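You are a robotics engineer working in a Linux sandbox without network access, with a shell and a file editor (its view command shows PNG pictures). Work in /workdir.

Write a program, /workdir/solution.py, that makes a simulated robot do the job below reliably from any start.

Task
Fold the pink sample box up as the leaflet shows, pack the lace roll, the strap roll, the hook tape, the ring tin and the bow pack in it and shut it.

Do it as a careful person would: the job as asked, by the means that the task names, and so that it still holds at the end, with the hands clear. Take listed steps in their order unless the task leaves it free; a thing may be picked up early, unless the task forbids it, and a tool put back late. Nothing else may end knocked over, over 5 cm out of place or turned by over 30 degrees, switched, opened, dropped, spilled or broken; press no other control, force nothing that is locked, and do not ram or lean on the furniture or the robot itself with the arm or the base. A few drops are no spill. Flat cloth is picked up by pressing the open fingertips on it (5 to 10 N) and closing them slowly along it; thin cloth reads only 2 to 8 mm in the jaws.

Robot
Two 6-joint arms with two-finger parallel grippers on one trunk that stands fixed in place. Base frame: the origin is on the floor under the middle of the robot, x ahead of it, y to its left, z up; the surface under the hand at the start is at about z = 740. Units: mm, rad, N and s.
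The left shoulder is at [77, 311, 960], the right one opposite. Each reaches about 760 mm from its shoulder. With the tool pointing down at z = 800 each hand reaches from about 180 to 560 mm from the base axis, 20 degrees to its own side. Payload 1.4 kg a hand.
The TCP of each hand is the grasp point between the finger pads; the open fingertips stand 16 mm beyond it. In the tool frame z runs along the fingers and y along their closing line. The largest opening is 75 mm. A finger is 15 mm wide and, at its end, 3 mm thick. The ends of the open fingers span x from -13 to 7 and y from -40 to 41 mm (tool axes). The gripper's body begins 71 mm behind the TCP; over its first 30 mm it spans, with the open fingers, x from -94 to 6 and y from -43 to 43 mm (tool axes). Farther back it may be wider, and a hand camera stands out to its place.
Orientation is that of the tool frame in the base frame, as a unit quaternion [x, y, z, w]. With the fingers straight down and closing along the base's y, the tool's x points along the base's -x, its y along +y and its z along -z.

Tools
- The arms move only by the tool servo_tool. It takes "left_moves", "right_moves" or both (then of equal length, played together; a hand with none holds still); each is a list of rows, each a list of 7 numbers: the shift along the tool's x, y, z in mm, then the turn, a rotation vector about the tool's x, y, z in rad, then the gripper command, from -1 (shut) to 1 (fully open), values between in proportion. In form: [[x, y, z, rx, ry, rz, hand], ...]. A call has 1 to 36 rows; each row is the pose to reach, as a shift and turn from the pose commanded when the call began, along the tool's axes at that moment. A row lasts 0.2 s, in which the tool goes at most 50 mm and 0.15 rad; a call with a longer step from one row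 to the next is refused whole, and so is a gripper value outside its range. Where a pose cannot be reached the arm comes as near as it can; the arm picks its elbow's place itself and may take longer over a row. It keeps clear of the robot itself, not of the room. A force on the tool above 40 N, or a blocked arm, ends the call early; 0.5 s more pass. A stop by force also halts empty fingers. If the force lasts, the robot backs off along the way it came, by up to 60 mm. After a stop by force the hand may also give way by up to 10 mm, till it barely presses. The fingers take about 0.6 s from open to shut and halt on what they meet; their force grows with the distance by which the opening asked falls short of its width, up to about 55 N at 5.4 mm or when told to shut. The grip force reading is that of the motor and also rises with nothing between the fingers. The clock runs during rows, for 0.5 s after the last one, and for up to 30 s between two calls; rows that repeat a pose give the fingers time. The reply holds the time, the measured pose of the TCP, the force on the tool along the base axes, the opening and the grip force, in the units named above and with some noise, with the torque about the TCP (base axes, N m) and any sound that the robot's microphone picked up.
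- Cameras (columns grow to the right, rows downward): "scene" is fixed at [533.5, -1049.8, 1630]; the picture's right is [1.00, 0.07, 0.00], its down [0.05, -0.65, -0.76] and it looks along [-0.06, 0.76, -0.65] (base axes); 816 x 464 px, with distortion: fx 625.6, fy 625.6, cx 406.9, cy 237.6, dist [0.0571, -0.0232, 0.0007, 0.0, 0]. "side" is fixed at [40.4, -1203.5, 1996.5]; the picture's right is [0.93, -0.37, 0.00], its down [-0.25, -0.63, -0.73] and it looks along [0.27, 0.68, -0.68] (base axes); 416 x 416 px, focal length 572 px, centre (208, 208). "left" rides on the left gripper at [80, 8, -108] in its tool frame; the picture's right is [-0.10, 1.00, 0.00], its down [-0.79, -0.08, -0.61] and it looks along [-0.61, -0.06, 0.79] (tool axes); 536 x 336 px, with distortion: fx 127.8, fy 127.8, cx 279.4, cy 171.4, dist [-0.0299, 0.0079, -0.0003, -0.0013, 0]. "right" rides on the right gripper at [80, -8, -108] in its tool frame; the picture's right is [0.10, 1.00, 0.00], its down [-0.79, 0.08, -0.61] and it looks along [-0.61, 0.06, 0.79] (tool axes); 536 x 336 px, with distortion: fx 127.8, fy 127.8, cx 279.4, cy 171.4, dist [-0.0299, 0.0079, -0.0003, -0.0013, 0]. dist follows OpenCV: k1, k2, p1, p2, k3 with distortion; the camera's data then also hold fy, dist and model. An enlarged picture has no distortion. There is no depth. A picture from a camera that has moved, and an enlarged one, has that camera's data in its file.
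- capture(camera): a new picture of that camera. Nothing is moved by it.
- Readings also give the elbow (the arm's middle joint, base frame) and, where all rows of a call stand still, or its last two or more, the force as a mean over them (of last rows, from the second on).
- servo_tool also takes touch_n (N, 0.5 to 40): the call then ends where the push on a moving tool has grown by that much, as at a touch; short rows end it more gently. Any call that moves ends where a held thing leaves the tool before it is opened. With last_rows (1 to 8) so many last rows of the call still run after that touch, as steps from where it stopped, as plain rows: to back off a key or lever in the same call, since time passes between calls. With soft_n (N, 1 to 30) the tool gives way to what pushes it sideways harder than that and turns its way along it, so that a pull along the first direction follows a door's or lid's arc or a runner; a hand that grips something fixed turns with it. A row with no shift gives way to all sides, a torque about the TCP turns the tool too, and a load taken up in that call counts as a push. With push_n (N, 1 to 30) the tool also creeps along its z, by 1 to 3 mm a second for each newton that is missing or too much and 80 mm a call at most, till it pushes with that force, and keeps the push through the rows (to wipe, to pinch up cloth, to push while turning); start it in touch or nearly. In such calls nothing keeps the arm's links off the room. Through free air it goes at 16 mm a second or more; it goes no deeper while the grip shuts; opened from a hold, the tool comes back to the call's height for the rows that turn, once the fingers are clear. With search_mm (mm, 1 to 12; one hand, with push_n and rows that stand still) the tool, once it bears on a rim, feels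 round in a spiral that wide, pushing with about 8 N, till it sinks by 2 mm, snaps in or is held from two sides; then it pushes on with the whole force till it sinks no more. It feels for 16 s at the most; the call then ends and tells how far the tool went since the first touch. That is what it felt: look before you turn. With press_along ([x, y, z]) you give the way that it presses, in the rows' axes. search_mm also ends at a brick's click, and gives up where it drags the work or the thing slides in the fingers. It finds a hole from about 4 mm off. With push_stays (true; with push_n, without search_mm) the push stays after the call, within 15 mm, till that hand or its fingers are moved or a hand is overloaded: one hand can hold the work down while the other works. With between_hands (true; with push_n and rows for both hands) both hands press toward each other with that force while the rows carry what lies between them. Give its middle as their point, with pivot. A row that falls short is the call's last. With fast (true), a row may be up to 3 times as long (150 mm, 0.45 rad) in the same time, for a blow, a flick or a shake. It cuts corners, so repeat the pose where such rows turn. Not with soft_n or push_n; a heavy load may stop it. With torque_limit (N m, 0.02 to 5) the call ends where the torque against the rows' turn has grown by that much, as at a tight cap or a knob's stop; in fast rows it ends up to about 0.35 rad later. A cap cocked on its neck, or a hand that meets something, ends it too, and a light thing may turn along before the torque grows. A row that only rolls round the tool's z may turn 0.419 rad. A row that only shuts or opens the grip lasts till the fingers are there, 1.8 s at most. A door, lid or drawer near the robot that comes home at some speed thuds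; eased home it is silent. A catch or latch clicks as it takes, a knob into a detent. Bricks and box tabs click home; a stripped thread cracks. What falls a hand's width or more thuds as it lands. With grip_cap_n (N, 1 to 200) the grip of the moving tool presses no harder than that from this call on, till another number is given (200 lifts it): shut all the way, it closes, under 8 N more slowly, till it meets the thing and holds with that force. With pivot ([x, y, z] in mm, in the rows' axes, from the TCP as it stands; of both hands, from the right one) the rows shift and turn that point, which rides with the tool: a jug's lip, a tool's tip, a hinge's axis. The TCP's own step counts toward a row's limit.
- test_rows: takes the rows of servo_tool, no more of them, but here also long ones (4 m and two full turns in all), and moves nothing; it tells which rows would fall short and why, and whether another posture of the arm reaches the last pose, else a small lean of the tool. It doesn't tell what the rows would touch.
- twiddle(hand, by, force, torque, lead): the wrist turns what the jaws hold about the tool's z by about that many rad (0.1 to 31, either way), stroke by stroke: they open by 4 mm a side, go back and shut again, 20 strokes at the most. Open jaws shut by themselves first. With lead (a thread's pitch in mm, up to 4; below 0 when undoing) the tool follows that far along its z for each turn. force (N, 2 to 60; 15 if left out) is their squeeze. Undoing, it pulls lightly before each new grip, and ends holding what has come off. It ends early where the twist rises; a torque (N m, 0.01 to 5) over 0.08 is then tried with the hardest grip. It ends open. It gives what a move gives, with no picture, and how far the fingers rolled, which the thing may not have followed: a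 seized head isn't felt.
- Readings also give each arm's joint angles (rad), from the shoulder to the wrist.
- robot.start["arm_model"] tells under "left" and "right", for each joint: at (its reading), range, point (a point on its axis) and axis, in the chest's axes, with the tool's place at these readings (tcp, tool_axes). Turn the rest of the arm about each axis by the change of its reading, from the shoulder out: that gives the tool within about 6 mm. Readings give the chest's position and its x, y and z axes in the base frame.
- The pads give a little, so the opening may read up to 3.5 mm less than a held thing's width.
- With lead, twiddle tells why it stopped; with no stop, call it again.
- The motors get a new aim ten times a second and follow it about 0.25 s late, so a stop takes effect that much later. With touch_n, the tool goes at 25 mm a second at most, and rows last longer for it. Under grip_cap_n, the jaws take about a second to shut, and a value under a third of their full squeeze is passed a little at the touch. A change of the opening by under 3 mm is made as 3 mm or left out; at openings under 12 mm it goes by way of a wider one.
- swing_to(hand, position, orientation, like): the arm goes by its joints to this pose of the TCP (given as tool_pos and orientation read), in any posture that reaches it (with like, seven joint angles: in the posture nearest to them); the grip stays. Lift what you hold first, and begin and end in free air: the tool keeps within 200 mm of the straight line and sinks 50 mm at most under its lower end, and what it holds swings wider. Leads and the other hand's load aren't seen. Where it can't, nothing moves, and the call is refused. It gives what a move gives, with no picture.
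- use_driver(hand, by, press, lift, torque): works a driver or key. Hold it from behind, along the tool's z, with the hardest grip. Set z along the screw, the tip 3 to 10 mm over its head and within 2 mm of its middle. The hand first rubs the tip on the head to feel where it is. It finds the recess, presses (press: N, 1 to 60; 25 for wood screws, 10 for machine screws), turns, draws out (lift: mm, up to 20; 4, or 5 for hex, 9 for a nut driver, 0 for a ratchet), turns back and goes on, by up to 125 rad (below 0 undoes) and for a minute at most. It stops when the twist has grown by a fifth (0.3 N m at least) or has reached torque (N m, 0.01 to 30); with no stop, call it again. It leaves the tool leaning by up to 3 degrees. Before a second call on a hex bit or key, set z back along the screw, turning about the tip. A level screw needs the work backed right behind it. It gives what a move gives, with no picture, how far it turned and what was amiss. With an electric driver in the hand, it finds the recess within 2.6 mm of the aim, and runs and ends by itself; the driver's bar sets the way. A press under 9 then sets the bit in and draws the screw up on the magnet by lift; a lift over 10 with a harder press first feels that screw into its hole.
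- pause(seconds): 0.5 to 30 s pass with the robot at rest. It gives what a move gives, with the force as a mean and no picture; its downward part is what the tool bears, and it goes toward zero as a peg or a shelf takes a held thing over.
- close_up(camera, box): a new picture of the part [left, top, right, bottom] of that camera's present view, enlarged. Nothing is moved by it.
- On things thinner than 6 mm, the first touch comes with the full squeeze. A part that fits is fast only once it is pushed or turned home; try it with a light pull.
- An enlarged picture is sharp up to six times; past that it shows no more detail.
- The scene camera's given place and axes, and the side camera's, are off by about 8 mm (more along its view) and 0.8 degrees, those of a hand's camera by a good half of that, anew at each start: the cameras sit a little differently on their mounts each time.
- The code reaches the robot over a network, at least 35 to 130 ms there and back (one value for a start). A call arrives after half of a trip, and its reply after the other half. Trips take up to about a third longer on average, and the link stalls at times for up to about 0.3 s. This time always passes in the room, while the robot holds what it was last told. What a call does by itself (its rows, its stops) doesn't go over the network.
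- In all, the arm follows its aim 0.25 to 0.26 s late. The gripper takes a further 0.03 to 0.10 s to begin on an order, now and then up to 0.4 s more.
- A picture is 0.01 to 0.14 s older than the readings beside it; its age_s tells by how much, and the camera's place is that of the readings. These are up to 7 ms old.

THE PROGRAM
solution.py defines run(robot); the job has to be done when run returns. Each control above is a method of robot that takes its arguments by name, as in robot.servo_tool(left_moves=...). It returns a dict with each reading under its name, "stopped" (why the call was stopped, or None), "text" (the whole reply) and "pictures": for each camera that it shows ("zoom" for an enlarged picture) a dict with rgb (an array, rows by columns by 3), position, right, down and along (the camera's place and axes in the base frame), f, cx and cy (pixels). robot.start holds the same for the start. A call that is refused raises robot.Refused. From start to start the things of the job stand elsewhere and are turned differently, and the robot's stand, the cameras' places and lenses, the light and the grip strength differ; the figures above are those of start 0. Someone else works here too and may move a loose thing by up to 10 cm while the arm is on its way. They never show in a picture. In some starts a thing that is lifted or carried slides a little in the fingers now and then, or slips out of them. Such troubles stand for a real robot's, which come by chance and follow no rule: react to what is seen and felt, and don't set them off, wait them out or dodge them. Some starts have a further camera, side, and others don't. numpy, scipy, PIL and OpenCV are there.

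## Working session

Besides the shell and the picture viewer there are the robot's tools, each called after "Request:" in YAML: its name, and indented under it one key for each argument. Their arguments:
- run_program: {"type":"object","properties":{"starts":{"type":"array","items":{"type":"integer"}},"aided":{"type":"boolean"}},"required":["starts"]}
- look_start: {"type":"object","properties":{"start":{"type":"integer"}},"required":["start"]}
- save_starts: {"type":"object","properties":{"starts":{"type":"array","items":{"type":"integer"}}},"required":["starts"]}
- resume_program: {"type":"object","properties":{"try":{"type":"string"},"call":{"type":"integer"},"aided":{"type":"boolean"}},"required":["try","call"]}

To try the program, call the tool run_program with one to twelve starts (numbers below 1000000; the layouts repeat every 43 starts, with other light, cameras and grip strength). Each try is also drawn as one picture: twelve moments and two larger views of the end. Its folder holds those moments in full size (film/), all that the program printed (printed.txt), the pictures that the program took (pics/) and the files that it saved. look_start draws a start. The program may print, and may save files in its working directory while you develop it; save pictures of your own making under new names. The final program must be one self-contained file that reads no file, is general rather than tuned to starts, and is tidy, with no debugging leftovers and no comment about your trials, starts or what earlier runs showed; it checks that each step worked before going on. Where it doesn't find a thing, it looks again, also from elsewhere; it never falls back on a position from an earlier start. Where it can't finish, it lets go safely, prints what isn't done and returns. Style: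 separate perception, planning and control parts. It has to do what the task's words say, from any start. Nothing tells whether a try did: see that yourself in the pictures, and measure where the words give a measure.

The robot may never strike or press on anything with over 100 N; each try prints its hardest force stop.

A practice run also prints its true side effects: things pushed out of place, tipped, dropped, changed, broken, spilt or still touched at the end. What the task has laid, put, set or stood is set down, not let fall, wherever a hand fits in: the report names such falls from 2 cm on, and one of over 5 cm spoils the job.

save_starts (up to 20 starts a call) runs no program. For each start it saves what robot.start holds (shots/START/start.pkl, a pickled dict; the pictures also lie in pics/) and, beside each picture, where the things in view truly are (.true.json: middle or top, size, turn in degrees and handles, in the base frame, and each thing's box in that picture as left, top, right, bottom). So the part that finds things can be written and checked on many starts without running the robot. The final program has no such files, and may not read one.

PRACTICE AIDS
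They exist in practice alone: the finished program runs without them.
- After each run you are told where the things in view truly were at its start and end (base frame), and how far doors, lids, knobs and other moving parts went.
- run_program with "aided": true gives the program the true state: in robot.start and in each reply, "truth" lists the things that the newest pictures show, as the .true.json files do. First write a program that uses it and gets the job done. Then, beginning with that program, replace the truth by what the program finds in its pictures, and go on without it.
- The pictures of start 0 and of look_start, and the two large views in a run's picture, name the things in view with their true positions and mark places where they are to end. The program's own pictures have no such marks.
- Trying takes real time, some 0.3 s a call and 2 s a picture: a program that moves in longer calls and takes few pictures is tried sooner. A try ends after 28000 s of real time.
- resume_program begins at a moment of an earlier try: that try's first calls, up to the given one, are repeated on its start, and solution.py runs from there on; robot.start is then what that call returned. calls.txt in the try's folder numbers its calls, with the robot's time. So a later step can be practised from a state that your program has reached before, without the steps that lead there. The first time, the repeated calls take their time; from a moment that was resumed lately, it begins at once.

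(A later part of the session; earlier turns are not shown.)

```bash
cd /workdir; cat n/f_skills.py
```

```text
# ---------------------------------------------------------------------------
# Control: the skills, each a planned move carried out under the eyes
# ---------------------------------------------------------------------------

def displacement(first, second):
    """How far the box's corners lie apart at two places."""
    return length(Carton(first).corners("base") - Carton(second).corners("base")).max()


class Skills:
    def __init__(self, rig, eyes, planner):
        self.rig, self.eyes, self.planner, self.room = rig, eyes, planner, eyes.room
        self.squeeze = 15           # on a flat panel's edge: enough to lift it, too little to make the standing finger skid

    @property
    def carton(self):
        return self.eyes.carton or Carton(level(430, 60, self.room.height, 0))

    # -- getting about and looking --

    def rise(self, arm, height=85):
        self.rig.shift(arm, 12 * Z, step=18)
        self.rig.move({arm: [Aim(arm.pose_at(self.planner.raised(arm, arm.aim.tool, height)))]})

    def travel(self, arm, aim, load=None):
        """Up and across, to over an aim. An empty hand takes the aim's opening first."""
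        rig = self.rig
        way, cost = self.planner.route(arm, aim, self.carton, load)
        if cost > 3 * UNFIT:
            raise Trouble("no clear way for the %s arm" % arm.side)
        arm.bias[:] = 0
        if np.abs(way[0] - arm.q).max() > 0.03:
            rig.move({arm: [Aim(arm.pose_at(way[0]))]}, hold=2 * arm.adrift)
        if load is None:
            rig.anchor(arm)
            across = [Aim(None, aim.width)] * 2 + [Aim(arm.pose_at(q)) for q in way[1:]]
            rig.move({arm: across}, step=38, swing=True, hold=1, grip_cap_n=200)
        else:
            rig.move({arm: [Aim(arm.pose_at(q)) for q in way[1:]]}, step=28, swing=True, hold=1)

    def go(self, arm, tool):
        if length(arm.aim.tool[:3, 3] - tool[:3, 3]) > 20 or length(rotvec(arm.aim.tool[:3, :3].T @ tool[:3, :3])) > 0.1:
            self.travel(arm, Aim(tool, 75))
            if length(arm.aim.tool[:3, 3] - tool[:3, 3]) > 20:
                self.rig.move({arm: [Aim(tool)]}, hold=1)

    def park(self, arm):
        self.go(arm, parking(arm))

    def look(self, arm, drift=3):
        """Bring the belief about the box up to date, from where the hand is."""
        eyes = self.eyes
        if not (eyes.track(eyes.shoot(arm, edge_points(self.carton)), drift) or eyes.track(eyes.shoot(arm), 3 * drift)):
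            raise Trouble("the box is not as expected")
        return self.carton

    def inspect(self, arm, names):
        """Go where some panels and the rest of the box show well, and measure the folds afresh."""
        self.park(self.rig.other(arm))
        self.go(arm, self.planner.inspection_pose(self.eyes.cameras[arm], self.carton, names))
        self.eyes.doubt_folds()
        return self.look(arm, 6)

    def approach(self, arm, aim_for, tolerance=1.5):
        """Go over a pose that is tied to the box, make sure that the box is still there, and go down to it."""
        before = self.carton
        self.travel(arm, aim_for(before))
        carton = self.look(arm)
        if displacement(before.place, carton.place) > 22:
            raise Trouble("the box has been moved")
        aim = aim_for(carton)
        self.rig.move({arm: [Aim(shifted(aim.tool, Z * (arm.aim.tool[2, 3] - aim.tool[2, 3]) * 0.9), aim.width), aim]}, step=25, hold=1)
        self.rig.settle(arm, tolerance)
        return carton

    def hold_down(self, hold):
        self.park(self.rig.other(hold.arm))
        carton = self.approach(hold.arm, lambda carton: hold.aim(carton, 8), 2)
        self.rig.move({hold.arm: [hold.aim(carton), hold.aim(carton, 0, True)]}, step=10, hold=1)
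        return carton

    def let_go(self):
        """Take both hands off the card."""
        for arm in self.rig.arms:
            for action in (lambda: self.rig.grip(arm, min(75, arm.width + 22), hold=2), lambda: self.rise(arm)):
                with contextlib.suppress(Trouble):
                    action()

    # -- folding with one hand --

    def lift_off(self, grip, stand, tilt):
        """Open the jaws over a standing finger, then take the hand up."""
        rig, arm = self.rig, grip.arm
        rig.move({arm: [stand(tilt, 75, ask=75)] * 3}, step=8)
        rig.move({arm: [stand(tilt, 75, 0), stand(tilt - 4, 75, 0, height=8), stand(0, 75, 0, height=32)]}, step=22, turn=0.1, hold=1)
        rig.anchor(arm)

    def stroke(self, grip, dip, squeeze, peak):
        """Pinch a panel's edge, tilt the hand about the standing finger and let the jaws close, up to this fold at most.

        Gives "skidded" if the standing finger gave way, "reached" if the fold got to the peak, else None.
        """
        rig, arm, carton, press = self.rig, grip.arm, self.carton, grip.press
        rest, outcome = grip.rest(carton), None
        inset, tilt = grip.inset(rest), grip.TILT
        least = grip.opening(inset, peak)

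        def stand(tilt, width, press=press, ask=None, height=0):
            return grip.stand(carton, tilt, inset, height, width, press, ask)

        rig.move({arm: [stand(-dip, 75, 0, 75, 6 + dip)]}, step=15, hold=1)
        rig.settle(arm)
        rig.move({arm: [stand(-dip, 75, 0), stand(-dip, 75)]}, step=10, hold=1)
        with contextlib.suppress(Slip):
            rig.move({arm: [stand(-dip, grip.span(rest, 0), ask=least - 1.5)]}, hold=4, grip_cap_n=squeeze * grip.effort)
            slack = arm.width - grip.span(rest, 0)
            if slack < -12 and rest < 25:
                tilt, outcome = 0, "skidded"
            else:
                rig.move({arm: [stand(t, max(least, grip.span(rest, t) + slack)) for t in np.linspace(0, tilt, 9)]}, step=12, turn=0.08)
                if rest > 14:
                    rig.move({arm: [stand(tilt, arm.width)]}, step=8, hold=5)
                outcome = "reached" if arm.width < least + 2 else None
        self.lift_off(grip, stand, tilt)
        self.eyes.expect([{grip.name: rest + more} for more in (22, 0, 36, 50)], 8)
        self.look(arm, 6)
        return outcome

    def raise_panel(self, grip, enough, peak):
        """Bend a panel up from the table, stroke by stroke, until it stays at this angle."""
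        arm, misses, dip = grip.arm, 0, 3
        self.park(self.rig.other(arm))
        start = self.approach(arm, lambda carton: grip.stand(carton, 0, grip.inset(grip.rest(carton)), 30, 75, ask=75), 3)
        while grip.rest(self.carton) < enough and misses < 3 and displacement(start.place, self.carton.place) < 30:
            before = grip.rest(self.carton)
            outcome = self.stroke(grip, dip if before < 8 else 2, self.squeeze, peak)
            gain = grip.rest(self.carton) - before
            if outcome == "skidded":
                dip, self.squeeze = 7 - dip, max(11, self.squeeze - 1.5)
            elif gain < 10 and before < 30:
                self.squeeze = min(19, self.squeeze + 1.5)
            elif outcome == "reached":
                peak += np.clip((enough + 3 - grip.rest(self.carton)) / 0.66, 0, 12)
            misses += gain < 4
        self.rise(arm)
        self.inspect(arm, [grip.name])

    def overfold(self, grip, peak):
        """Press a standing panel over to this angle."""
        rig, arm, tilt = self.rig, grip.arm, grip.TILT
        self.park(rig.other(arm))
        carton = self.approach(arm, lambda carton: grip.stand(carton, 10, grip.inset(grip.rest(carton)), 45, 75, ask=75), 3)
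        inset = grip.inset(grip.rest(carton))

        def stand(tilt, width, press=grip.press, ask=None, height=0):
            return grip.stand(carton, tilt, inset, height, width, press, width if ask is None else ask)

        flush, tilts = grip.opening(inset, 90 + tilt), np.linspace(10, tilt, 7)
        rig.move({arm: [stand(10, 75, 0, height=6)]}, step=15, hold=1)
        rig.settle(arm)
        rig.move({arm: [stand(10, 75, 0), stand(10, 75)]}, step=10, hold=1)
        self.eyes.expect([{grip.name: angle} for angle in (86, 72)], 8)
        with contextlib.suppress(Slip):
            rig.move({arm: list(map(stand, tilts, np.linspace(70, flush, 7)))}, step=8, turn=0.06, grip_cap_n=30)
            widths = np.linspace(flush, grip.opening(inset, peak), 4)[1:]
            rig.move({arm: [stand(tilt, width, ask=width - 2) for width in np.repeat(widths, 2)]}, step=8, hold=16)
        rig.move({arm: list(map(stand, tilts[::-1], np.linspace(32, 75, 7)))}, step=8, turn=0.08)
        self.lift_off(grip, stand, 10)
        self.rise(arm)

    def crease(self, grip, wanted):
        """Press a standing panel over, each time farther, until it springs back to this angle."""
        peak, start = peak_for(wanted) + grip.lag, self.carton
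        for _ in range(3):
            self.overfold(grip, peak)
            rest = grip.rest(self.inspect(grip.arm, [grip.name]))
            if rest > wanted - 2 or displacement(start.place, self.carton.place) > 18:
                break
            peak += np.clip((wanted - rest) / 0.66, 3, 8)

    def clasp(self, arm, aim, squeeze):
        """Go down over a standing panel and take it between the fingers."""
        self.rig.move({arm: [aim]}, step=15, hold=1)
        self.rig.grip(arm, 0, hold=3, grip_cap_n=squeeze)
        if not 1 < arm.width < 16:
            raise Trouble("the fingers have missed the card")

    def bend_back(self, clasp):
        """Take some of the set out of a fold."""
        rig, arm, name = self.rig, clasp.arm, clasp.grip.name
        self.park(rig.other(arm))
        carton = self.approach(arm, lambda carton: clasp.aim(carton, 45, 30))
        rest, far = carton.folds[name], clasp.ends[-1].folds[name]
        self.clasp(arm, clasp.aim(carton), 20)
        self.eyes.expect([{name: rest - less} for less in (10, 0, 22)], 8)
        rig.move({arm: [clasp.aim(carton.folded({name: angle})) for angle in np.linspace(rest, far, 6)]}, step=10, hold=3)
        rig.move({arm: [clasp.aim(carton.folded({name: far + 25}))]}, step=10)
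        rig.grip(arm, 25, hold=2)
        rig.shift(arm, -40 * arm.aim.tool[:3, 2], step=20)
        self.rise(arm)
        self.inspect(arm, [name])

    # -- moving the box --

    def draw(self, clasp):
        """Draw the box along by a standing wall."""
        rig, arm = self.rig, clasp.arm
        self.park(rig.other(arm))
        carton = self.approach(arm, lambda carton: clasp.aim(carton, 45, 32))
        self.clasp(arm, clasp.aim(carton), 20)
        sweep = self.planner.sweep(carton, clasp.ends[-1].place)
        rig.move({arm: [clasp.aim(state) for state in sweep]}, step=12, turn=0.06, hold=2)
        self.eyes.believe(sweep[-1])
        rig.grip(arm, 28, hold=2)
        self.rise(arm)
        self.look(arm, 9)

    def drag(self, hold):
        """Drag the flat blank along under the fingertips."""
        arm, carton = hold.arm, self.hold_down(hold)
        aim = hold.aim(carton.placed(hold.places[-1]), 0, True)
        aim.force = aim.force + 0.35 * hold.press * unit(hold.places[-1][:3, 3] - carton.place[:3, 3] + 1e-6)
        self.rig.move({arm: [aim]}, step=10, hold=2)
        self.rig.move({arm: [Aim(arm.true(), force=-Z * hold.press)]}, step=15, hold=1)
        self.eyes.believe(carton.placed(shifted(carton.place, (arm.true() - hold.aim(carton).tool)[:3, 3] * [1, 1, 0])))
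        self.rise(arm)
        self.look(arm, 12)

    # -- folding with two hands --

    def fold_ear(self, roll, hold):
        rig, arm, side = self.rig, roll.arm, PANELS[roll.name].parent
        self.hold_down(hold)
        carton = self.approach(arm, lambda carton: roll.aim(carton, roll.first, 45, 40))
        self.clasp(arm, roll.aim(carton, roll.first), 20)
        self.eyes.expect([{roll.name: angle, side: carton.folds[side]} for angle in (85, 65, 45)], [8, 3])
        rig.move({arm: [roll.aim(carton, angle) for angle in np.linspace(roll.first, roll.last, 8)]}, step=10, hold=15)
        rig.move({arm: [roll.aim(carton, angle) for angle in (135, 115, 100, 90)]}, step=12)
        rig.grip(arm, 20, hold=2)
        self.rise(arm)
        self.rise(hold.arm)
        self.inspect(arm, [roll.name])

    def stand_front(self, roll, hold):
        """Stand the front wall up by its strip and catch it between the fingers."""
        rig, arm = self.rig, roll.arm
        self.hold_down(hold)
        carton = self.approach(arm, lambda carton: shifted_aim(roll.aim(carton, roll.from_rest(carton)[0]), 8 * Z), 0.8)
        self.eyes.expect([dict(zip(roll.PANELS, angles))
                          for angles in ((86, 74, 10, 95, 95), (0, 40, 0), (15, 108, 9), (14, 55, 0), (45, 60, 0))], [6, 8, 2, 5, 5])
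        steps = roll.from_rest(carton)
        rig.move({arm: [roll.aim(carton, step) for step in steps]}, step=8, grip_cap_n=20)
        for first, last, rows in zip(steps[-1:] + roll.CATCH, roll.CATCH, (7, 3, 3)):
            rig.knead(arm, [roll.aim(carton, step) for step in np.linspace(first, last, rows + 1)[1:]], step=8)
        self.rise(hold.arm)
        self.park(hold.arm)
        if self.look(arm).folds["front wall"] < 65:
            raise Trouble("the wall has got away")
        return carton

    def lock_front(self, roll, hold):
        """Stand the front wall up, roll its strip over the ears and seat its tabs in the base."""
        rig, arm, clicks = self.rig, roll.arm, self.rig.clicks
        carton = self.stand_front(roll, hold)
        self.eyes.expect([dict(zip(roll.PANELS + ("left side", "right side"), angles))
                          for angles in ((90, 84, 96, 90, 90, 89, 89), (55, 60, 2, 82, 82), (60, 65, 45, 85, 85))], 4)
        for step in roll.ROLL:
            rig.knead(arm, [roll.aim(carton, step)], step=8)
        if apply(arm.true(), arm.aim.tip)[2] > self.room.height + 28:
            raise Trouble("the strip has caught on an ear")
        for squeeze in (25, 40, 200):
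            if arm.width > 14:
                rig.knead(arm, [roll.aim(carton, (12, 10, 0, 15, 0, 1), 0)], step=8, hold=4, grip_cap_n=squeeze)
        if not 5 < arm.width < 14:
            raise Trouble("the inner wall has not gone home")
        for squeeze in (10, 12, 14, 16):
            rig.move({arm: [roll.aim(carton, (8, 12, 0, 10, 0, 0), 28)] * 2 + [roll.aim(carton, (17, 32, 0, 28, 0, 0))]}, step=15, hold=1)
            rig.grip(arm, 0, hold=4, grip_cap_n=squeeze)
            rig.knead(arm, [roll.aim(carton, (8, 12, 0, 10, 0, 22), 0)], step=8, hold=3)
            if rig.clicks >= clicks + 2:
                break
        rig.knead(arm, [roll.aim(carton, (8, 8, 0, 10, 0, 0), 0), roll.aim(carton, (17, 8, 0, 28, 0, 0))], step=15, hold=1)
        rig.move({arm: [roll.aim(carton, (17, 75, 0, 28, 0, 0))]}, step=20, hold=1)
        rig.anchor(arm)
        carton = self.look(arm, 6)
        if carton.folds["front wall"] > 80:
            rig.move({arm: [roll.aim(carton, (3, 58, 0, 0, 0, 0))]}, step=15, hold=3, grip_cap_n=10)
            rig.settle(arm)
            rig.move({arm: [roll.aim(carton, (3, 48, 0, 0, 0, press)) for press in (0, 22)]}, step=8, hold=3)
        self.rise(arm)
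        self.inspect(arm, roll.PANELS)

    def crease_lid(self, lift, hold):
        """Lift the lid by a wing, so far that it stays off the table."""
        rig, arm = self.rig, lift.arm
        self.hold_down(hold)
        carton = self.approach(arm, lambda carton: shifted_aim(lift.aim(carton, 0, 30), 45 * Z))
        self.clasp(arm, lift.aim(carton, 0), 10)
        self.eyes.expect([{"back wall": angle, "lid": angle / 6} for angle in (15, 6, 24)], [5, 3])
        rig.move({arm: [lift.aim(carton, angle) for angle in np.linspace(0, lift.TOP, 7)]}, step=18, hold=8)
        rig.move({arm: [lift.aim(carton, angle) for angle in np.linspace(lift.TOP, 18, 5)]}, step=22)
        rig.grip(arm, 25, hold=2)
        rig.shift(arm, -35 * arm.aim.tool[:3, 2], step=20)
        self.rise(hold.arm)
        self.look(arm, 6)

    def lift_lid(self, push):
        """Push the lid up from where it rests, through the move's steps."""
        arm, steps = push.arm, push.from_rest(self.carton)
        carton = self.approach(arm, lambda carton: shifted_aim(push.aim(carton, steps[0]), 38 * carton.place[:3, 1]), 3)
        self.rig.move({arm: [push.aim(carton, step) for step in steps]}, step=14, hold=2)
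        return carton

    def stand_lid(self, push, hold):
        """Push the back wall upright and let it sink back to where it rests."""
        rig, arm = self.rig, push.arm
        self.hold_down(hold)
        carton = self.lift_lid(push)
        self.eyes.expect(LidPush.RESTS, [6, 8])
        rig.wait(5)
        rig.move({arm: [push.aim(carton, step) for step in push.RAISE[:2:-1]]}, step=20)
        rig.shift(arm, 40 * carton.place[:3, 1], step=20)
        self.rise(hold.arm)
        self.inspect(hold.arm, ["back wall"])

    def lower_lid(self, push, tuck):
        """One hand brings the lid over while the other holds the box and then goes over the lid's corner."""
        rig, arm, other = self.rig, push.arm, tuck.arm
        self.hold_down(tuck)
        carton = self.lift_lid(push)
        self.eyes.expect([{"back wall": 90, "lid": lid} for lid in (62, 54, 70)], [2, 4])
        rig.move({arm: [push.stance(carton, 57, 4, 2), push.stance(carton, 60, 12, 2)]}, step=6, hold=2)
        away = [shifted_aim(tuck.aim(carton), height * Z - 32 * carton.place[:3, 1]) for height in (4, 95)]
        rig.move({other: [tuck.aim(carton), *away, tuck.on_lid(carton, 48, -10, 70)]}, step=18, hold=2)
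        rig.settle(other)
        seen = self.look(other)
        if seen.folds["back wall"] < 80 or abs(seen.folds["lid"] - 62) > 15:
            raise Trouble("the lid has not come over")
        return seen

    def shut_lid(self, push, tuck):
        """Take the lid by its corner, bend the flap in, lead it down behind the front wall and press the lid home."""
        rig, arm = self.rig, tuck.arm
        carton = self.lower_lid(push, tuck)
        tilt, width = tuck.pinch(carton, 67, carton.folds["lid flap"], 28)
        self.eyes.expect([{"back wall": 90, "lid": lid, "lid flap": 90} for lid in (90, 80)] + LidPush.RESTS, [4, 5, 6])
        rig.move({arm: [tuck.on_lid(carton, lid, tilt, 70) for lid in (56, 62, 67)]}, step=10, hold=2)
        rig.knead(arm, [tuck.on_lid(carton, 67, tilt, width)], hold=2)
        for step in tuck.LEAD:
            rig.knead(arm, [tuck.corner(carton, step)], step=5, turn=0.05, hold=2)
            rig.settle(arm, 2)
        for lid, tilt, width, down in ((79, -16, 40, 1), (80, -14, 60, 2), (86, -16, 60, 3), (91, -16, 60, 9), (90, -16, 60, 1)):
            rig.knead(arm, [tuck.on_lid(carton, lid, tilt, width, down)], step=6, turn=0.06, hold=3)
        self.rise(push.arm, 210)
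        self.rise(arm, 210)
        rig.wait(3)
        self.look(arm, 6)
        self.inspect(arm, ["back wall"])

    # -- picking and placing --

    def refind(self, arm, thing, reach):
        """From over a thing: where it lies now."""
        score, place = self.eyes.spot(self.eyes.shoot(arm, thing.corners()), thing, reach)
        if score < 0.42:
            raise Trouble("the %s is not where it should be" % thing.name)
        thing.place, thing.seen = place, True

    def transfer(self, pick, put):
        """Pick a thing up and set it down elsewhere; a place in the box goes along with the box."""
        rig, arm, thing = self.rig, pick.arm, pick.thing
        self.park(rig.other(arm))
        self.travel(arm, pick.aim(ask=pick.width))
        rig.move({arm: [pick.aim(60)]}, hold=1)
        self.refind(arm, thing, 12)
        rig.move({arm: [pick.aim(32, place=thing.place)]}, step=20, hold=1)
        rig.settle(arm, 1.2)
        rig.move({arm: [pick.aim(place=thing.place)]}, step=12, hold=1)
        rig.grip(arm, 0, hold=4, grip_cap_n=14)
        if abs(arm.width - pick.span + 1) > 5:
            raise Trouble("the fingers have missed the " + thing.name)
        held, origin, target = inverse(arm.aim.tool) @ thing.place, thing.place, put.place
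        try:
            self.travel(arm, put.aim(), thing)
            thing.place, before = arm.aim.tool @ held, self.carton.place
            if lies_inside(self.carton, thing):
                target = self.look(arm).place @ inverse(before) @ target
                if displacement(before, self.carton.place) > 22:
                    raise Trouble("the box has been moved")
        except Trouble:
            if arm.width > pick.span - 8:
                thing.place = arm.aim.tool @ held
                self.travel(arm, pick.aim(place=origin), thing)
                self.set_down(pick, origin)
            raise
        self.set_down(put, target)

    def set_down(self, grasp, place):
        rig, arm, thing = self.rig, grasp.arm, grasp.thing
        height = arm.aim.tool[2, 3] - grasp.aim(place=place).tool[2, 3]
        rig.move({arm: [grasp.aim(height, place=place), grasp.aim(min(height, 34), place=place)]}, step=18, hold=1)
        rig.settle(arm, 1.5)
        rig.move({arm: [grasp.aim(-1, place=place)]}, step=10, hold=2)
        if arm.width < grasp.span - 8:
            raise Trouble("the %s has slipped" % thing.name)
        rig.grip(arm, grasp.span + 9, hold=3)
        rig.move({arm: [grasp.aim(30, place=place), grasp.aim(70, place=place)]}, step=16, hold=1)
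        rig.grip(arm, 75, hold=2)
        thing.place = place
        self.refind(arm, thing, 15)
```

```bash
cd /workdir; cat n/e_moves.py
```

```text
# ---------------------------------------------------------------------------
# Planning: the moves, each in many variants. A move has an arm, a dislike,
# and stages by which it is judged.
# ---------------------------------------------------------------------------

def crease_of(carton, name, along=0.0):
    """A point of a panel's crease, and the way out from it while the panel lies flat."""
    panel = PANELS[name]
    T = carton.frame(panel.parent)
    return apply(T, panel.crease + panel.axis * (panel.edge @ panel.axis + along)), T[:3, :3] @ panel.out


def peak_for(rest):
    """How far a crease has to be bent so that it springs back to this angle."""
    return rest / 0.66 + 14


class Straddle:
    """One hand across a crease: one finger stands on the parent panel, the other lifts the edge."""

    TILT = 32
    LEANS = -12, -6, 0, 6, 12

    def __init__(self, arm, name, side, lean, along, press=22):
        self.arm, self.name, self.side, self.lean, self.along = arm, name, side, lean, along
        self.effort = 1.3 if name == "lid flap" else 1.08 if "wing" in name else 1      # short, wide panels are stiffer
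        self.press = press * self.effort
        self.panels = (name, "inner wall") if name == "wall top" else (name,)
        self.depth = sum(PANELS[panel].depth for panel in self.panels)
        self.dislike = abs(lean) / 60 + (lean / 24) ** 2 + abs(along) / 300 + (22 - press) / 8

    def rest(self, carton):
        return sum(carton.folds[panel] for panel in self.panels)

    def axes(self, out, tilt):
        return frame(out * sind(tilt) - Z * cosd(tilt), y=(out * cosd(tilt) + Z * sind(tilt)) * self.side) \
            @ rot(self.lean * DEG * Y)

    def stand(self, carton, tilt, inset, height, width, press=0, ask=None):
        """The inner fingertip `inset` inside the crease and `height` over the card."""
        crease, out = crease_of(carton, self.name, self.along)
        axes = self.axes(out, tilt)
        tip = np.array([5 * np.clip(-10 * axes[2, 0], -1, 1), -self.side * width / 2, 16])
        return aim_tip(axes, crease - out * inset + Z * (CARD / 2 + height), ask, -Z * press, tip)

    def clasp(self, carton, angle, radius, ask=None):
        """The fingers flat on both faces of the panel, their tips `radius` from the crease."""
        crease, out = crease_of(carton, self.name, self.along)
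        return aim_tip(self.axes(out, angle - 90), crease + radius * (out * cosd(angle) + Z * sind(angle)), ask)

    def inset(self, rest):
        return min(68 - self.depth * cosd(rest), 0.7 * self.depth)

    def span(self, rest, tilt):
        """The opening at which the edge stays where it met the outer finger."""
        inset = self.inset(rest)
        rise = min(0.85, (max(0, self.depth * sind(rest) - 2) + inset * sind(tilt)) / self.depth)
        return self.depth * np.sqrt(1 - rise ** 2) + inset * cosd(tilt)

    def opening(self, inset, angle):
        """The opening at which the fully tilted hand has the panel at this angle."""
        beyond = (angle - 90 - self.TILT) * DEG
        if beyond < 0:
            return inset * cosd(self.TILT) - self.depth * np.sin(beyond) + CARD / 2
        return inset * (cosd(self.TILT) - sind(self.TILT) * np.tan(beyond)) + CARD / 2 / np.cos(beyond)

    def stances(self, carton, inset, steps):
        touch = self.panels + (PANELS[self.name].parent,)
        return [Stage(self.stand(carton, tilt, inset, 0, width, self.press), carton, touch, width) for tilt, width in steps]

    def stages(self, carton):
        return self.stances(carton, self.inset(self.rest(carton)), ((-5, 75), (self.TILT, 45), (self.TILT, 25)))

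    @classmethod
    def need(cls, arms, carton, name):
        reach = 25 if "wing" in name or name == "wall top" else 56
        return Need(carton, [cls(arm, name, side, lean, along * reach, press) for arm in arms for side in (1, -1)
                             for lean in cls.LEANS for along in (-1, -0.5, 0, 0.5, 1) for press in (22, 19.5)])


class Overfold(Straddle):
    """The same grip from farther inside: the outer fingertip passes over the crease and presses the panel down."""

    LEANS = -24, -16, -8, 0, 8, 16, 24

    @property
    def lag(self):
        """By how many degrees the panel stays behind the jaws, because the arm gives way."""
        return 12 if "wing" in self.name else 20

    def inset(self, rest):
        return min(69 - self.depth * cosd(rest), 48 if "wing" in self.name else 52)

    def stages(self, carton):
        return self.stances(carton, self.inset(self.rest(carton)), ((10, 75), (self.TILT, 28)))


class Clasp:
    """A standing panel between the fingers: to draw the box to a place by it, or to bend it back."""

    def __init__(self, grip, ends):
        self.arm, self.grip, self.ends = grip.arm, grip, ends
        self.dislike = abs(grip.lean) / 60 + abs(grip.along) / 150

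    def aim(self, carton, height=0, ask=None):
        return shifted_aim(self.grip.clasp(carton, carton.folds[self.grip.name], 17, ask), Z * height)

    def stages(self, carton):
        return [Stage(self.aim(state), state, (self.grip.name,), 30) for state in self.ends]

    @classmethod
    def need(cls, arms, names, states):
        return Need(states[0], [cls(Straddle(arm, name, side, lean, along), states) for arm in arms for name in names
                                for side in (1, -1) for lean in range(-30, 31, 10) for along in (-30, 0, 30)])


class Hold:
    """Fingertips pressed on a panel that lies on the table: both if the hand stands level, else shut."""

    def __init__(self, arm, spot, turn, lean, press, tilt=0, places=()):
        self.arm, self.spot, self.turn, self.lean, self.tilt, self.press = arm, spot, turn, lean, tilt, press
        self.width, self.places = 0 if tilt else 60, places
        self.dislike = np.hypot(lean, tilt) / 60 + 0.2 * bool(tilt)

    def aim(self, carton, height=0, pressing=False):
        axes = carton.place[:3, :3] @ frame(-Z, x=heading(self.turn * DEG)) @ rot([self.tilt * DEG, self.lean * DEG, 0])
        tip = np.array([5 * np.clip(-10 * axes[2, 0], -1, 1), -3 * np.sign(axes[2, 1]) * bool(self.tilt), 16])
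        return aim_tip(axes, apply(carton.place, [*self.spot, CARD + height]), self.width, -Z * self.press * pressing, tip)

    def stages(self, carton):
        flat = [name for name in ("base", "front wall", "wall top", "inner wall", "back wall", "lid") if abs(carton.folds[name]) < 10]
        return [Stage(self.aim(state, 0, True), state, flat, margin=self.press / 2)
                for state in [carton] + [carton.placed(place) for place in self.places]]

    @classmethod
    def options(cls, arms, spots, press, tilts=(0,), places=()):
        return [cls(arm, spot, turn, lean, press, tilt, places) for arm in arms for spot in spots for turn in range(0, 360, 30)
                for lean in (-24, -12, 0, 12, 24) for tilt in tilts]


def roles(arms, carton, direction):
    """The arm on the side to which this direction of the box points, and the other one."""
    return arms[::-1] if (carton.place[:3, :3] @ direction)[1] < 0 else arms


class Roll:
    """An ear taken from above between the fingers and turned about its crease."""

    def __init__(self, arm, name, side, lean, first):
        self.arm, self.name, self.side, self.lean, self.first = arm, name, side, lean, first
        self.last = 154 if "back" in name else 143
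        self.dislike = abs(lean) / 50 + (first / 40 if first < 30 else 0)

    def aim(self, carton, angle, height=0, ask=None):
        panel = PANELS[self.name]
        T = carton.folded({self.name: angle, panel.parent: 88 if angle > 30 else 94}).frame(self.name)
        up = X * np.sign(panel.edge[0])
        axes = frame(-up, x=panel.out * self.side) @ rot(self.lean * DEG * Y)
        point = panel.crease + up * 125 + panel.out * (34 + 6 * self.side)
        return aim_tip(T[:3, :3] @ axes, apply(T, point) + Z * height, ask)

    def stages(self, carton):
        touch = (self.name, PANELS[self.name].parent)
        return [Stage(self.aim(carton, a), carton.folded({self.name: a}), touch, 20) for a in (self.first, self.last, 70)]

    @classmethod
    def need(cls, arms, carton, name):
        rest = carton.folds[name]
        rolls = [cls(arm, name, side, lean, first) for arm in arms for side in (1, -1) for lean in range(-24, 25, 8)
                 for first in ((0, 10, 20) if rest < 15 else (rest,))]
        spots = [(x, y) for x in (-40, 40) for y in (-150, -110, -40, 40, 160, 240)]
        return Need(carton, rolls, Hold.options(arms, spots, 12))


class RollOver:
    """The leading fingertip lifts the front strip by its edge, stands the wall up and rolls the rest in."""

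    # inset from the crease, height, tilt, opening, push inward, push down; the wall's fold and the strip's
    LIFT = [(-88, 4, -25, 0, 4, 0, 0, 27), (-81, 17, -25, 0, 4.6, 0, 0, 42), (-72, 30, -25, 0, 4.3, -0.5, 6, 53),
            (-60, 43, -25, 0, 4, -1, 14, 59), (-46, 53, -25, 0, 4, -1, 26, 61), (-31, 61, -25, 0, 4, 0, 37, 63),
            (-14, 66, -25, 0, 3.8, 1.3, 50, 65), (6, 67, -18, 0, 3.2, 2.6, 66, 66), (28, 63, -6, 0, 1.8, 4.2, 87, 68)]
    # The jaws open over the strip, and the outer finger comes down behind the wall.
    CATCH = [(31, 62, -6, 50, 1.2, 4.2, 88, 70), (33, 55, -25, 50, 0.8, 5.5, 86, 80), (34, 52, -24, 44, 0.6, 6, 86, 84)]
    ROLL = [(36, 44, -18, 42, 0.5, 8), (34, 33, -10, 39, 0.5, 10), (29, 23, -3, 34, 0, 10), (23, 14, 0, 27, 0, 7), (20, 9, 0, 23, 0, 3)]
    PANELS = "front wall", "wall top", "inner wall", "left front ear", "right front ear"

    def __init__(self, arm, side, lean, along):
        self.arm, self.grip = arm, Straddle(arm, "front wall", side, lean, along)
        self.dislike = self.grip.dislike + abs(along) / 100

    def aim(self, carton, step, ask=None):
        inset, height, tilt, width, inward, down = step[:6]
        aim = self.grip.stand(carton, tilt, inset, height - CARD, width, ask=width if ask is None else ask)
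        aim.force = inward * carton.place[:3, 1] - down * Z
        return aim

    def from_rest(self, carton):
        """The lift's steps from where the strip's edge rests now; a strip that is folded more takes a lower arc."""
        wall, strip = carton.folds["front wall"], carton.folds["wall top"] + carton.folds["inner wall"]
        _, y, z = apply(inverse(carton.place) @ carton.frame("inner wall"), PANELS["inner wall"].edge)
        inset, height, scale = y - PANELS["front wall"].crease[1], max(3, z - 17), 1 - max(0, strip - 60) / 160
        return [(inset - gap, height, -25, 0, 0, 0, wall, strip) for gap in (20, 8)] + \
            [(step[0] * scale, step[1] * scale, *step[2:]) for step in self.LIFT if step[0] * scale > inset or step[6] > 80]

    def stages(self, carton):
        steps = self.from_rest(carton)
        return [Stage(self.aim(carton, step), carton.folded({"front wall": step[6], "wall top": step[7], "inner wall": 0}), self.PANELS)
                for step in steps[1:-2:3] + steps[-1:] + self.CATCH[1:2]]

    @classmethod
    def need(cls, arms, carton):
        arm, helper = roles(arms, carton, -Y)
        return Need(carton, [cls(arm, side, lean, along) for side in (1, -1) for lean in range(-24, 25, 8) for along in (-20, 0, 20)],
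                    Hold.options([helper], list(itertools.product((-20, 0, 20), (20, 35))), 20, (-25, 0, 25)))


class WingLift:
    """A standing wing lightly between the fingers, in which it may swivel, carried up along the lid's arc."""

    TOP = 56

    def __init__(self, arm, name, side, lean, follow):
        self.arm, self.follow = arm, follow
        self.grip = Straddle(arm, name, side, lean, 20 * PANELS[name].axis[1])
        self.dislike = abs(lean) / 60 + (1 - follow) / 2

    @staticmethod
    def raised(carton, angle):
        return carton.folded({"back wall": 0.75 * angle, "lid": 0.25 * angle})

    def aim(self, carton, angle, ask=None):
        flat = self.raised(carton, 0)
        clasp = self.grip.clasp(flat, carton.folds[self.grip.name], 15)
        T = self.raised(carton, angle).frame("lid")
        tool = T @ inverse(flat.frame("lid")) @ clasp.tool
        swivel = about(carton.place[:3, 0], apply(tool, [0, 0, 6]), -(1 - self.follow) * angle * DEG)
        return Aim(swivel @ tool, ask, T[:3, 2] * min(1.5, angle / 25))

    def stages(self, carton):
        return [Stage(self.aim(carton, a), self.raised(carton, a), (self.grip.name,), 20) for a in (0, self.TOP / 2, self.TOP)]

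    @classmethod
    def need(cls, arms, carton):
        arm, helper = roles(arms, carton, Y)
        return Need(carton, [cls(arm, name, side, lean, follow) for name in ("right lid wing", "left lid wing") for side in (1, -1)
                             for lean in (-20, -10, 0, 10, 20) for follow in (0.2, 0.5, 0.8)],
                    Hold.options([helper], list(itertools.product((-30, 0, 30), (10, 40))), 12, (-20, 0, 20)))


class LidPush:
    """Fingertips under the lid's front corner, then on its outer face ever nearer to the hinge."""

    # back wall's fold, lid's fold, the tip's distance from the hinge (0: under the corner), tilt, push, extra push down
    RAISE = [(10, 2, 0, -30, 0.3, 0), (23, 6, 0, -30, 0.8, 0), (35, 8, 0, -30, 1, 0), (48, 11, 131, -30, 1.3, 0),
             (65, 12, 122, -30, 1.5, 0.3), (80, 12, 92, -30, 2, 1), (90, 13, 62, -30, 3, 1.5), (90, 22, 48, -28, 4, 1.5)]
    SHUT = [(90, 40, 48, -30, 3.5, 1), (90, 54, 49, -32, 3, 0)]
    RESTS = [{"back wall": wall, "lid": lid} for wall in (45, 58, 30, 15) for lid in (8, 30, 52, 72)]

    def __init__(self, arm, side, lean, along, shutting):
        self.arm, self.grip = arm, Straddle(arm, "back wall", side, lean, along)
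        self.steps, self.width = (self.RAISE + self.SHUT, 36) if shutting else (self.RAISE, 0)
        self.dislike = abs(lean) / 60 + abs(along) / 100

    @staticmethod
    def state(carton, step):
        return carton.folded({"back wall": step[0], "lid": step[1]})

    def aim(self, carton, step):
        distance, tilt, push, down = step[2:]
        T, out, lid = self.state(carton, step).frame("lid"), carton.place[:3, 1], PANELS["lid"]
        point = apply(T, [self.grip.along, lid.crease[1] + (distance or lid.depth), 0])
        if not distance:
            point = point + 22 * (out * sind(tilt) - Z * cosd(tilt))
        tip = [0, -(self.width / 2 + 3) * self.grip.side, 16]
        return aim_tip(self.grip.axes(out, tilt), point, self.width, push * T[:3, 2] - down * Z, tip)

    def stance(self, carton, lid, press, brace=0):
        """Both fingertips on the lid: the rear one, near the hinge, holds the box; the front one sets the lid's angle."""
        point = apply(self.state(carton, (90, lid)).frame("lid"), [self.grip.along, PANELS["lid"].crease[1] + 9, 0])
        force = -press * Z - brace * carton.place[:3, 1]
        return aim_tip(self.grip.axes(carton.place[:3, 1], lid - 90), point, 36, force, [0, 19.5 * self.grip.side, 16])

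    def from_rest(self, carton):
        """The steps from where the lid rests now."""
        wall, lid = carton.folds["back wall"], carton.folds["lid"]
        distance = np.interp(wall + lid, *zip(*[(step[0] + step[1], step[2]) for step in self.RAISE if step[2]]))
        first = (wall, lid, distance * (wall + lid > 60), -30, 0, 0)
        return [first] + [step for step in self.steps if step[0] + step[1] > wall + lid + 8]

    def stages(self, carton):
        steps, touch = self.from_rest(carton), ("lid", "lid flap", "back wall")
        stages = [Stage(self.aim(carton, step), self.state(carton, step), touch) for step in steps[::-2] + steps[:1]]
        if self.width:
            stages.append(Stage(self.stance(carton, 60, 12), self.state(carton, (90, 60)), NAMES))
        return stages

    @classmethod
    def need(cls, arms, carton, shutting):
        arm, helper = roles(arms, carton, Y)
        variants = list(itertools.product((1, -1), range(-24, 25, 8), (-1, 0, 1)))
        helpers = [Tuck(helper, side, lean, 30 * along) for side, lean, along in variants] if shutting else \
            Hold.options([helper], list(itertools.product((-20, 0, 20), (-20, 0))), 16, (-25, 0, 25))
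        return Need(carton, [cls(arm, side, lean, 25 * along, shutting) for side, lean, along in variants], helpers)


class Tuck:
    """A hand that first bears on the front wall's top, then takes the lid's corner: a fingertip on the lid, one on the flap."""

    INSET = 28          # of the fingertip on the lid, from the flap's crease
    # the lid's fold, the flap's, the outer fingertip's distance from the crease, push down, push inward
    LEAD = [(67, 94, 26, 0.2, 1.6), (67, 121, 26, 0.2, 3.2), (72, 121, 26, 0.2, 3.2), (78, 117, 25, 0.4, 3)]

    def __init__(self, arm, side, lean, along):
        self.arm, self.roll = arm, RollOver(arm, side, lean, along)
        self.dislike = self.roll.dislike

    def aim(self, carton, height=0, pressing=False):
        return self.roll.aim(carton, (3, 48 + height, -22, 0, 3 * pressing, 13 * pressing))

    def point(self, carton, name, beyond, lid, flap=0):
        """A point of the outer face of the lid or its flap, so far beyond the crease between them."""
        T = carton.folded({"back wall": 90, "lid": lid, "lid flap": flap}).frame(name)
        return apply(T, [-self.roll.grip.along, PANELS["lid flap"].crease[1] + beyond, 0])

    def on_lid(self, carton, lid, tilt, width, down=0, inward=0):
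        grip, way = self.roll.grip, carton.place[:3, 1]
        axes = grip.axes(-way, tilt)
        tip = np.array([5 * np.clip(-10 * axes[2, 0], -1, 1), -grip.side * width / 2, 16])
        return aim_tip(axes, self.point(carton, "lid", -self.INSET, lid), width, inward * way - down * Z, tip)

    def pinch(self, carton, lid, flap, reach):
        """The tilt and the opening with which the outer fingertip lies on the flap."""
        span = self.point(carton, "lid flap", reach, lid, flap) - self.point(carton, "lid", -self.INSET, lid)
        return np.arcsin(span[2] / length(span)) / DEG, length(span)

    def corner(self, carton, step):
        return self.on_lid(carton, step[0], *self.pinch(carton, *step[:3]), *step[3:])

    def stages(self, carton):
        aims = [self.aim(carton, 0, True), self.on_lid(carton, 60, -10, 70), self.corner(carton, self.LEAD[-1]),
                self.on_lid(carton, 90, -16, 62, 12)]
        return [Stage(aim, state, NAMES) for aim, state in zip(aims, [carton] + [LidPush.state(carton, (90, lid)) for lid in (60, 78, 90)])]


class Grasp:
    """The fingers round a thing that stands at some place: to pick it up there, or to set it down."""

    LEANS = -50, -43, -35, -24, -12, 0, 12, 24, 36

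    def __init__(self, arm, thing, place, turn, lean, play):
        self.arm, self.thing, self.place, self.turn, self.lean = arm, thing, place, turn, lean
        self.span = thing.size[int(turn % 180 == 0)]
        self.width = min(75, self.span + play)
        self.kind = arm, lean, self.span        # what has to stay the same while the thing is held
        self.dislike = abs(lean) / 80 + 0.5 * (self.span > 56) + 0.3 * (10 < play < 20)

    def aim(self, height=0, ask=None, place=None):
        place = self.place if place is None else place
        axes = place[:3, :3] @ frame(-Z, x=heading(self.turn * DEG)) @ rot(self.lean * DEG * Y)
        return aim_tip(axes, place[:3, 3] + Z * (10.5 + 6 * abs(sind(self.lean)) + height), ask, tip=np.array([-1, 0, 9]))

    def stages(self, carton):
        return [Stage(self.aim(height), carton, ("base",), self.width) for height in (0, 14, 55)]

    @classmethod
    def need(cls, hands, carton, thing, place, plays):
        """`hands` are pairs of an arm and a lean."""
        return Need(carton, [cls(arm, thing, place, turn, lean, play) for arm, lean in hands
                             for turn in range(0, 360, 20 if thing.is_round else 90) for play in plays])


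def lies_inside(carton, thing):
    """Whether a thing is in the box and leaves room for the lid's wings and flap."""
    x, y = apply(inverse(carton.place), thing.corners()).T[:2]
    return np.abs(x).max() < 93 and -66 < y.min() and y.max() < 79


def slots(carton, thing, things):
    """Free places in the box, each with its dislike: the middle for the smallest thing, the corners for the others."""
    def free(spots):
        places = [(carton.place @ level(x, y + 2, CARD, yaw), dislike + yaw / 4) for x, y, dislike in spots
                  for yaw in ([0] if thing.is_round else [0, np.pi / 2])]
        return [(place, dislike) for place, dislike in places
                if all(other.gaps(np.pad(thing.corners(place), ((0, 0), (0, 1)))).min() > 4
                       and length(other.place[:2, 3] - place[:2, 3]) > 40 for other in things if other.packed)]

    smallest = thing.radius == min(other.radius for other in things)
    return free([(x, y, 1.0 * smallest) for x in (-55, 55) for y in (-33, 33)] + [(0, 0, 1.5 * (not smallest))]) or \
        free([(x, y, 1 - np.hypot(x, y) / 70) for x in range(-60, 61, 10) for y in range(-36, 37, 9)])[::-1]


def stretch(arm, spots):
    """How far, in units of dislike, some spots lie beyond the easy reach of an upright hand."""
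    return np.maximum(0, length(spots[..., :2] - arm.kin.origin[:2]) - 430) / 100


def free_spots(planner, thing, sweep, taker=None):
    """Places on the table for a thing, each with its dislike: out of the box's way, and near the arm that is to take it."""
    room = planner.room
    spots = plane_grid(np.arange(max(room.near_edge + 50, 240), 650, 30), np.arange(room.ends[0] + 55, room.ends[1] - 60, 30),
                       room.height).reshape(-1, 3)
    balls = np.c_[spots, np.full(len(spots), thing.radius)]
    berth = planner.berth(spots, thing.radius, sweep)
    free = (berth > 0) & (room.thing_gaps(balls, [thing]) > 32) & (room.leaflet_gaps(balls) > 70)
    stretches = [stretch(arm, spots) for arm in planner.arms]
    dislikes = length(spots - thing.place[:3, 3]) / 400 + np.maximum(0, 70 - berth) / 60 + np.min(stretches, 0)
    if taker is not None:
        dislikes = stretch(taker, spots) * 2 + stretch(planner.other(taker), spots) + np.maximum(0, 30 - berth) / 60
    return [(level(*spots[i], yaw), dislikes[i]) for i in np.flatnonzero(free)[np.argsort(dislikes[free])[:8]]
            for yaw in ([0] if thing.is_round else np.arange(4) * np.pi / 4)]
```

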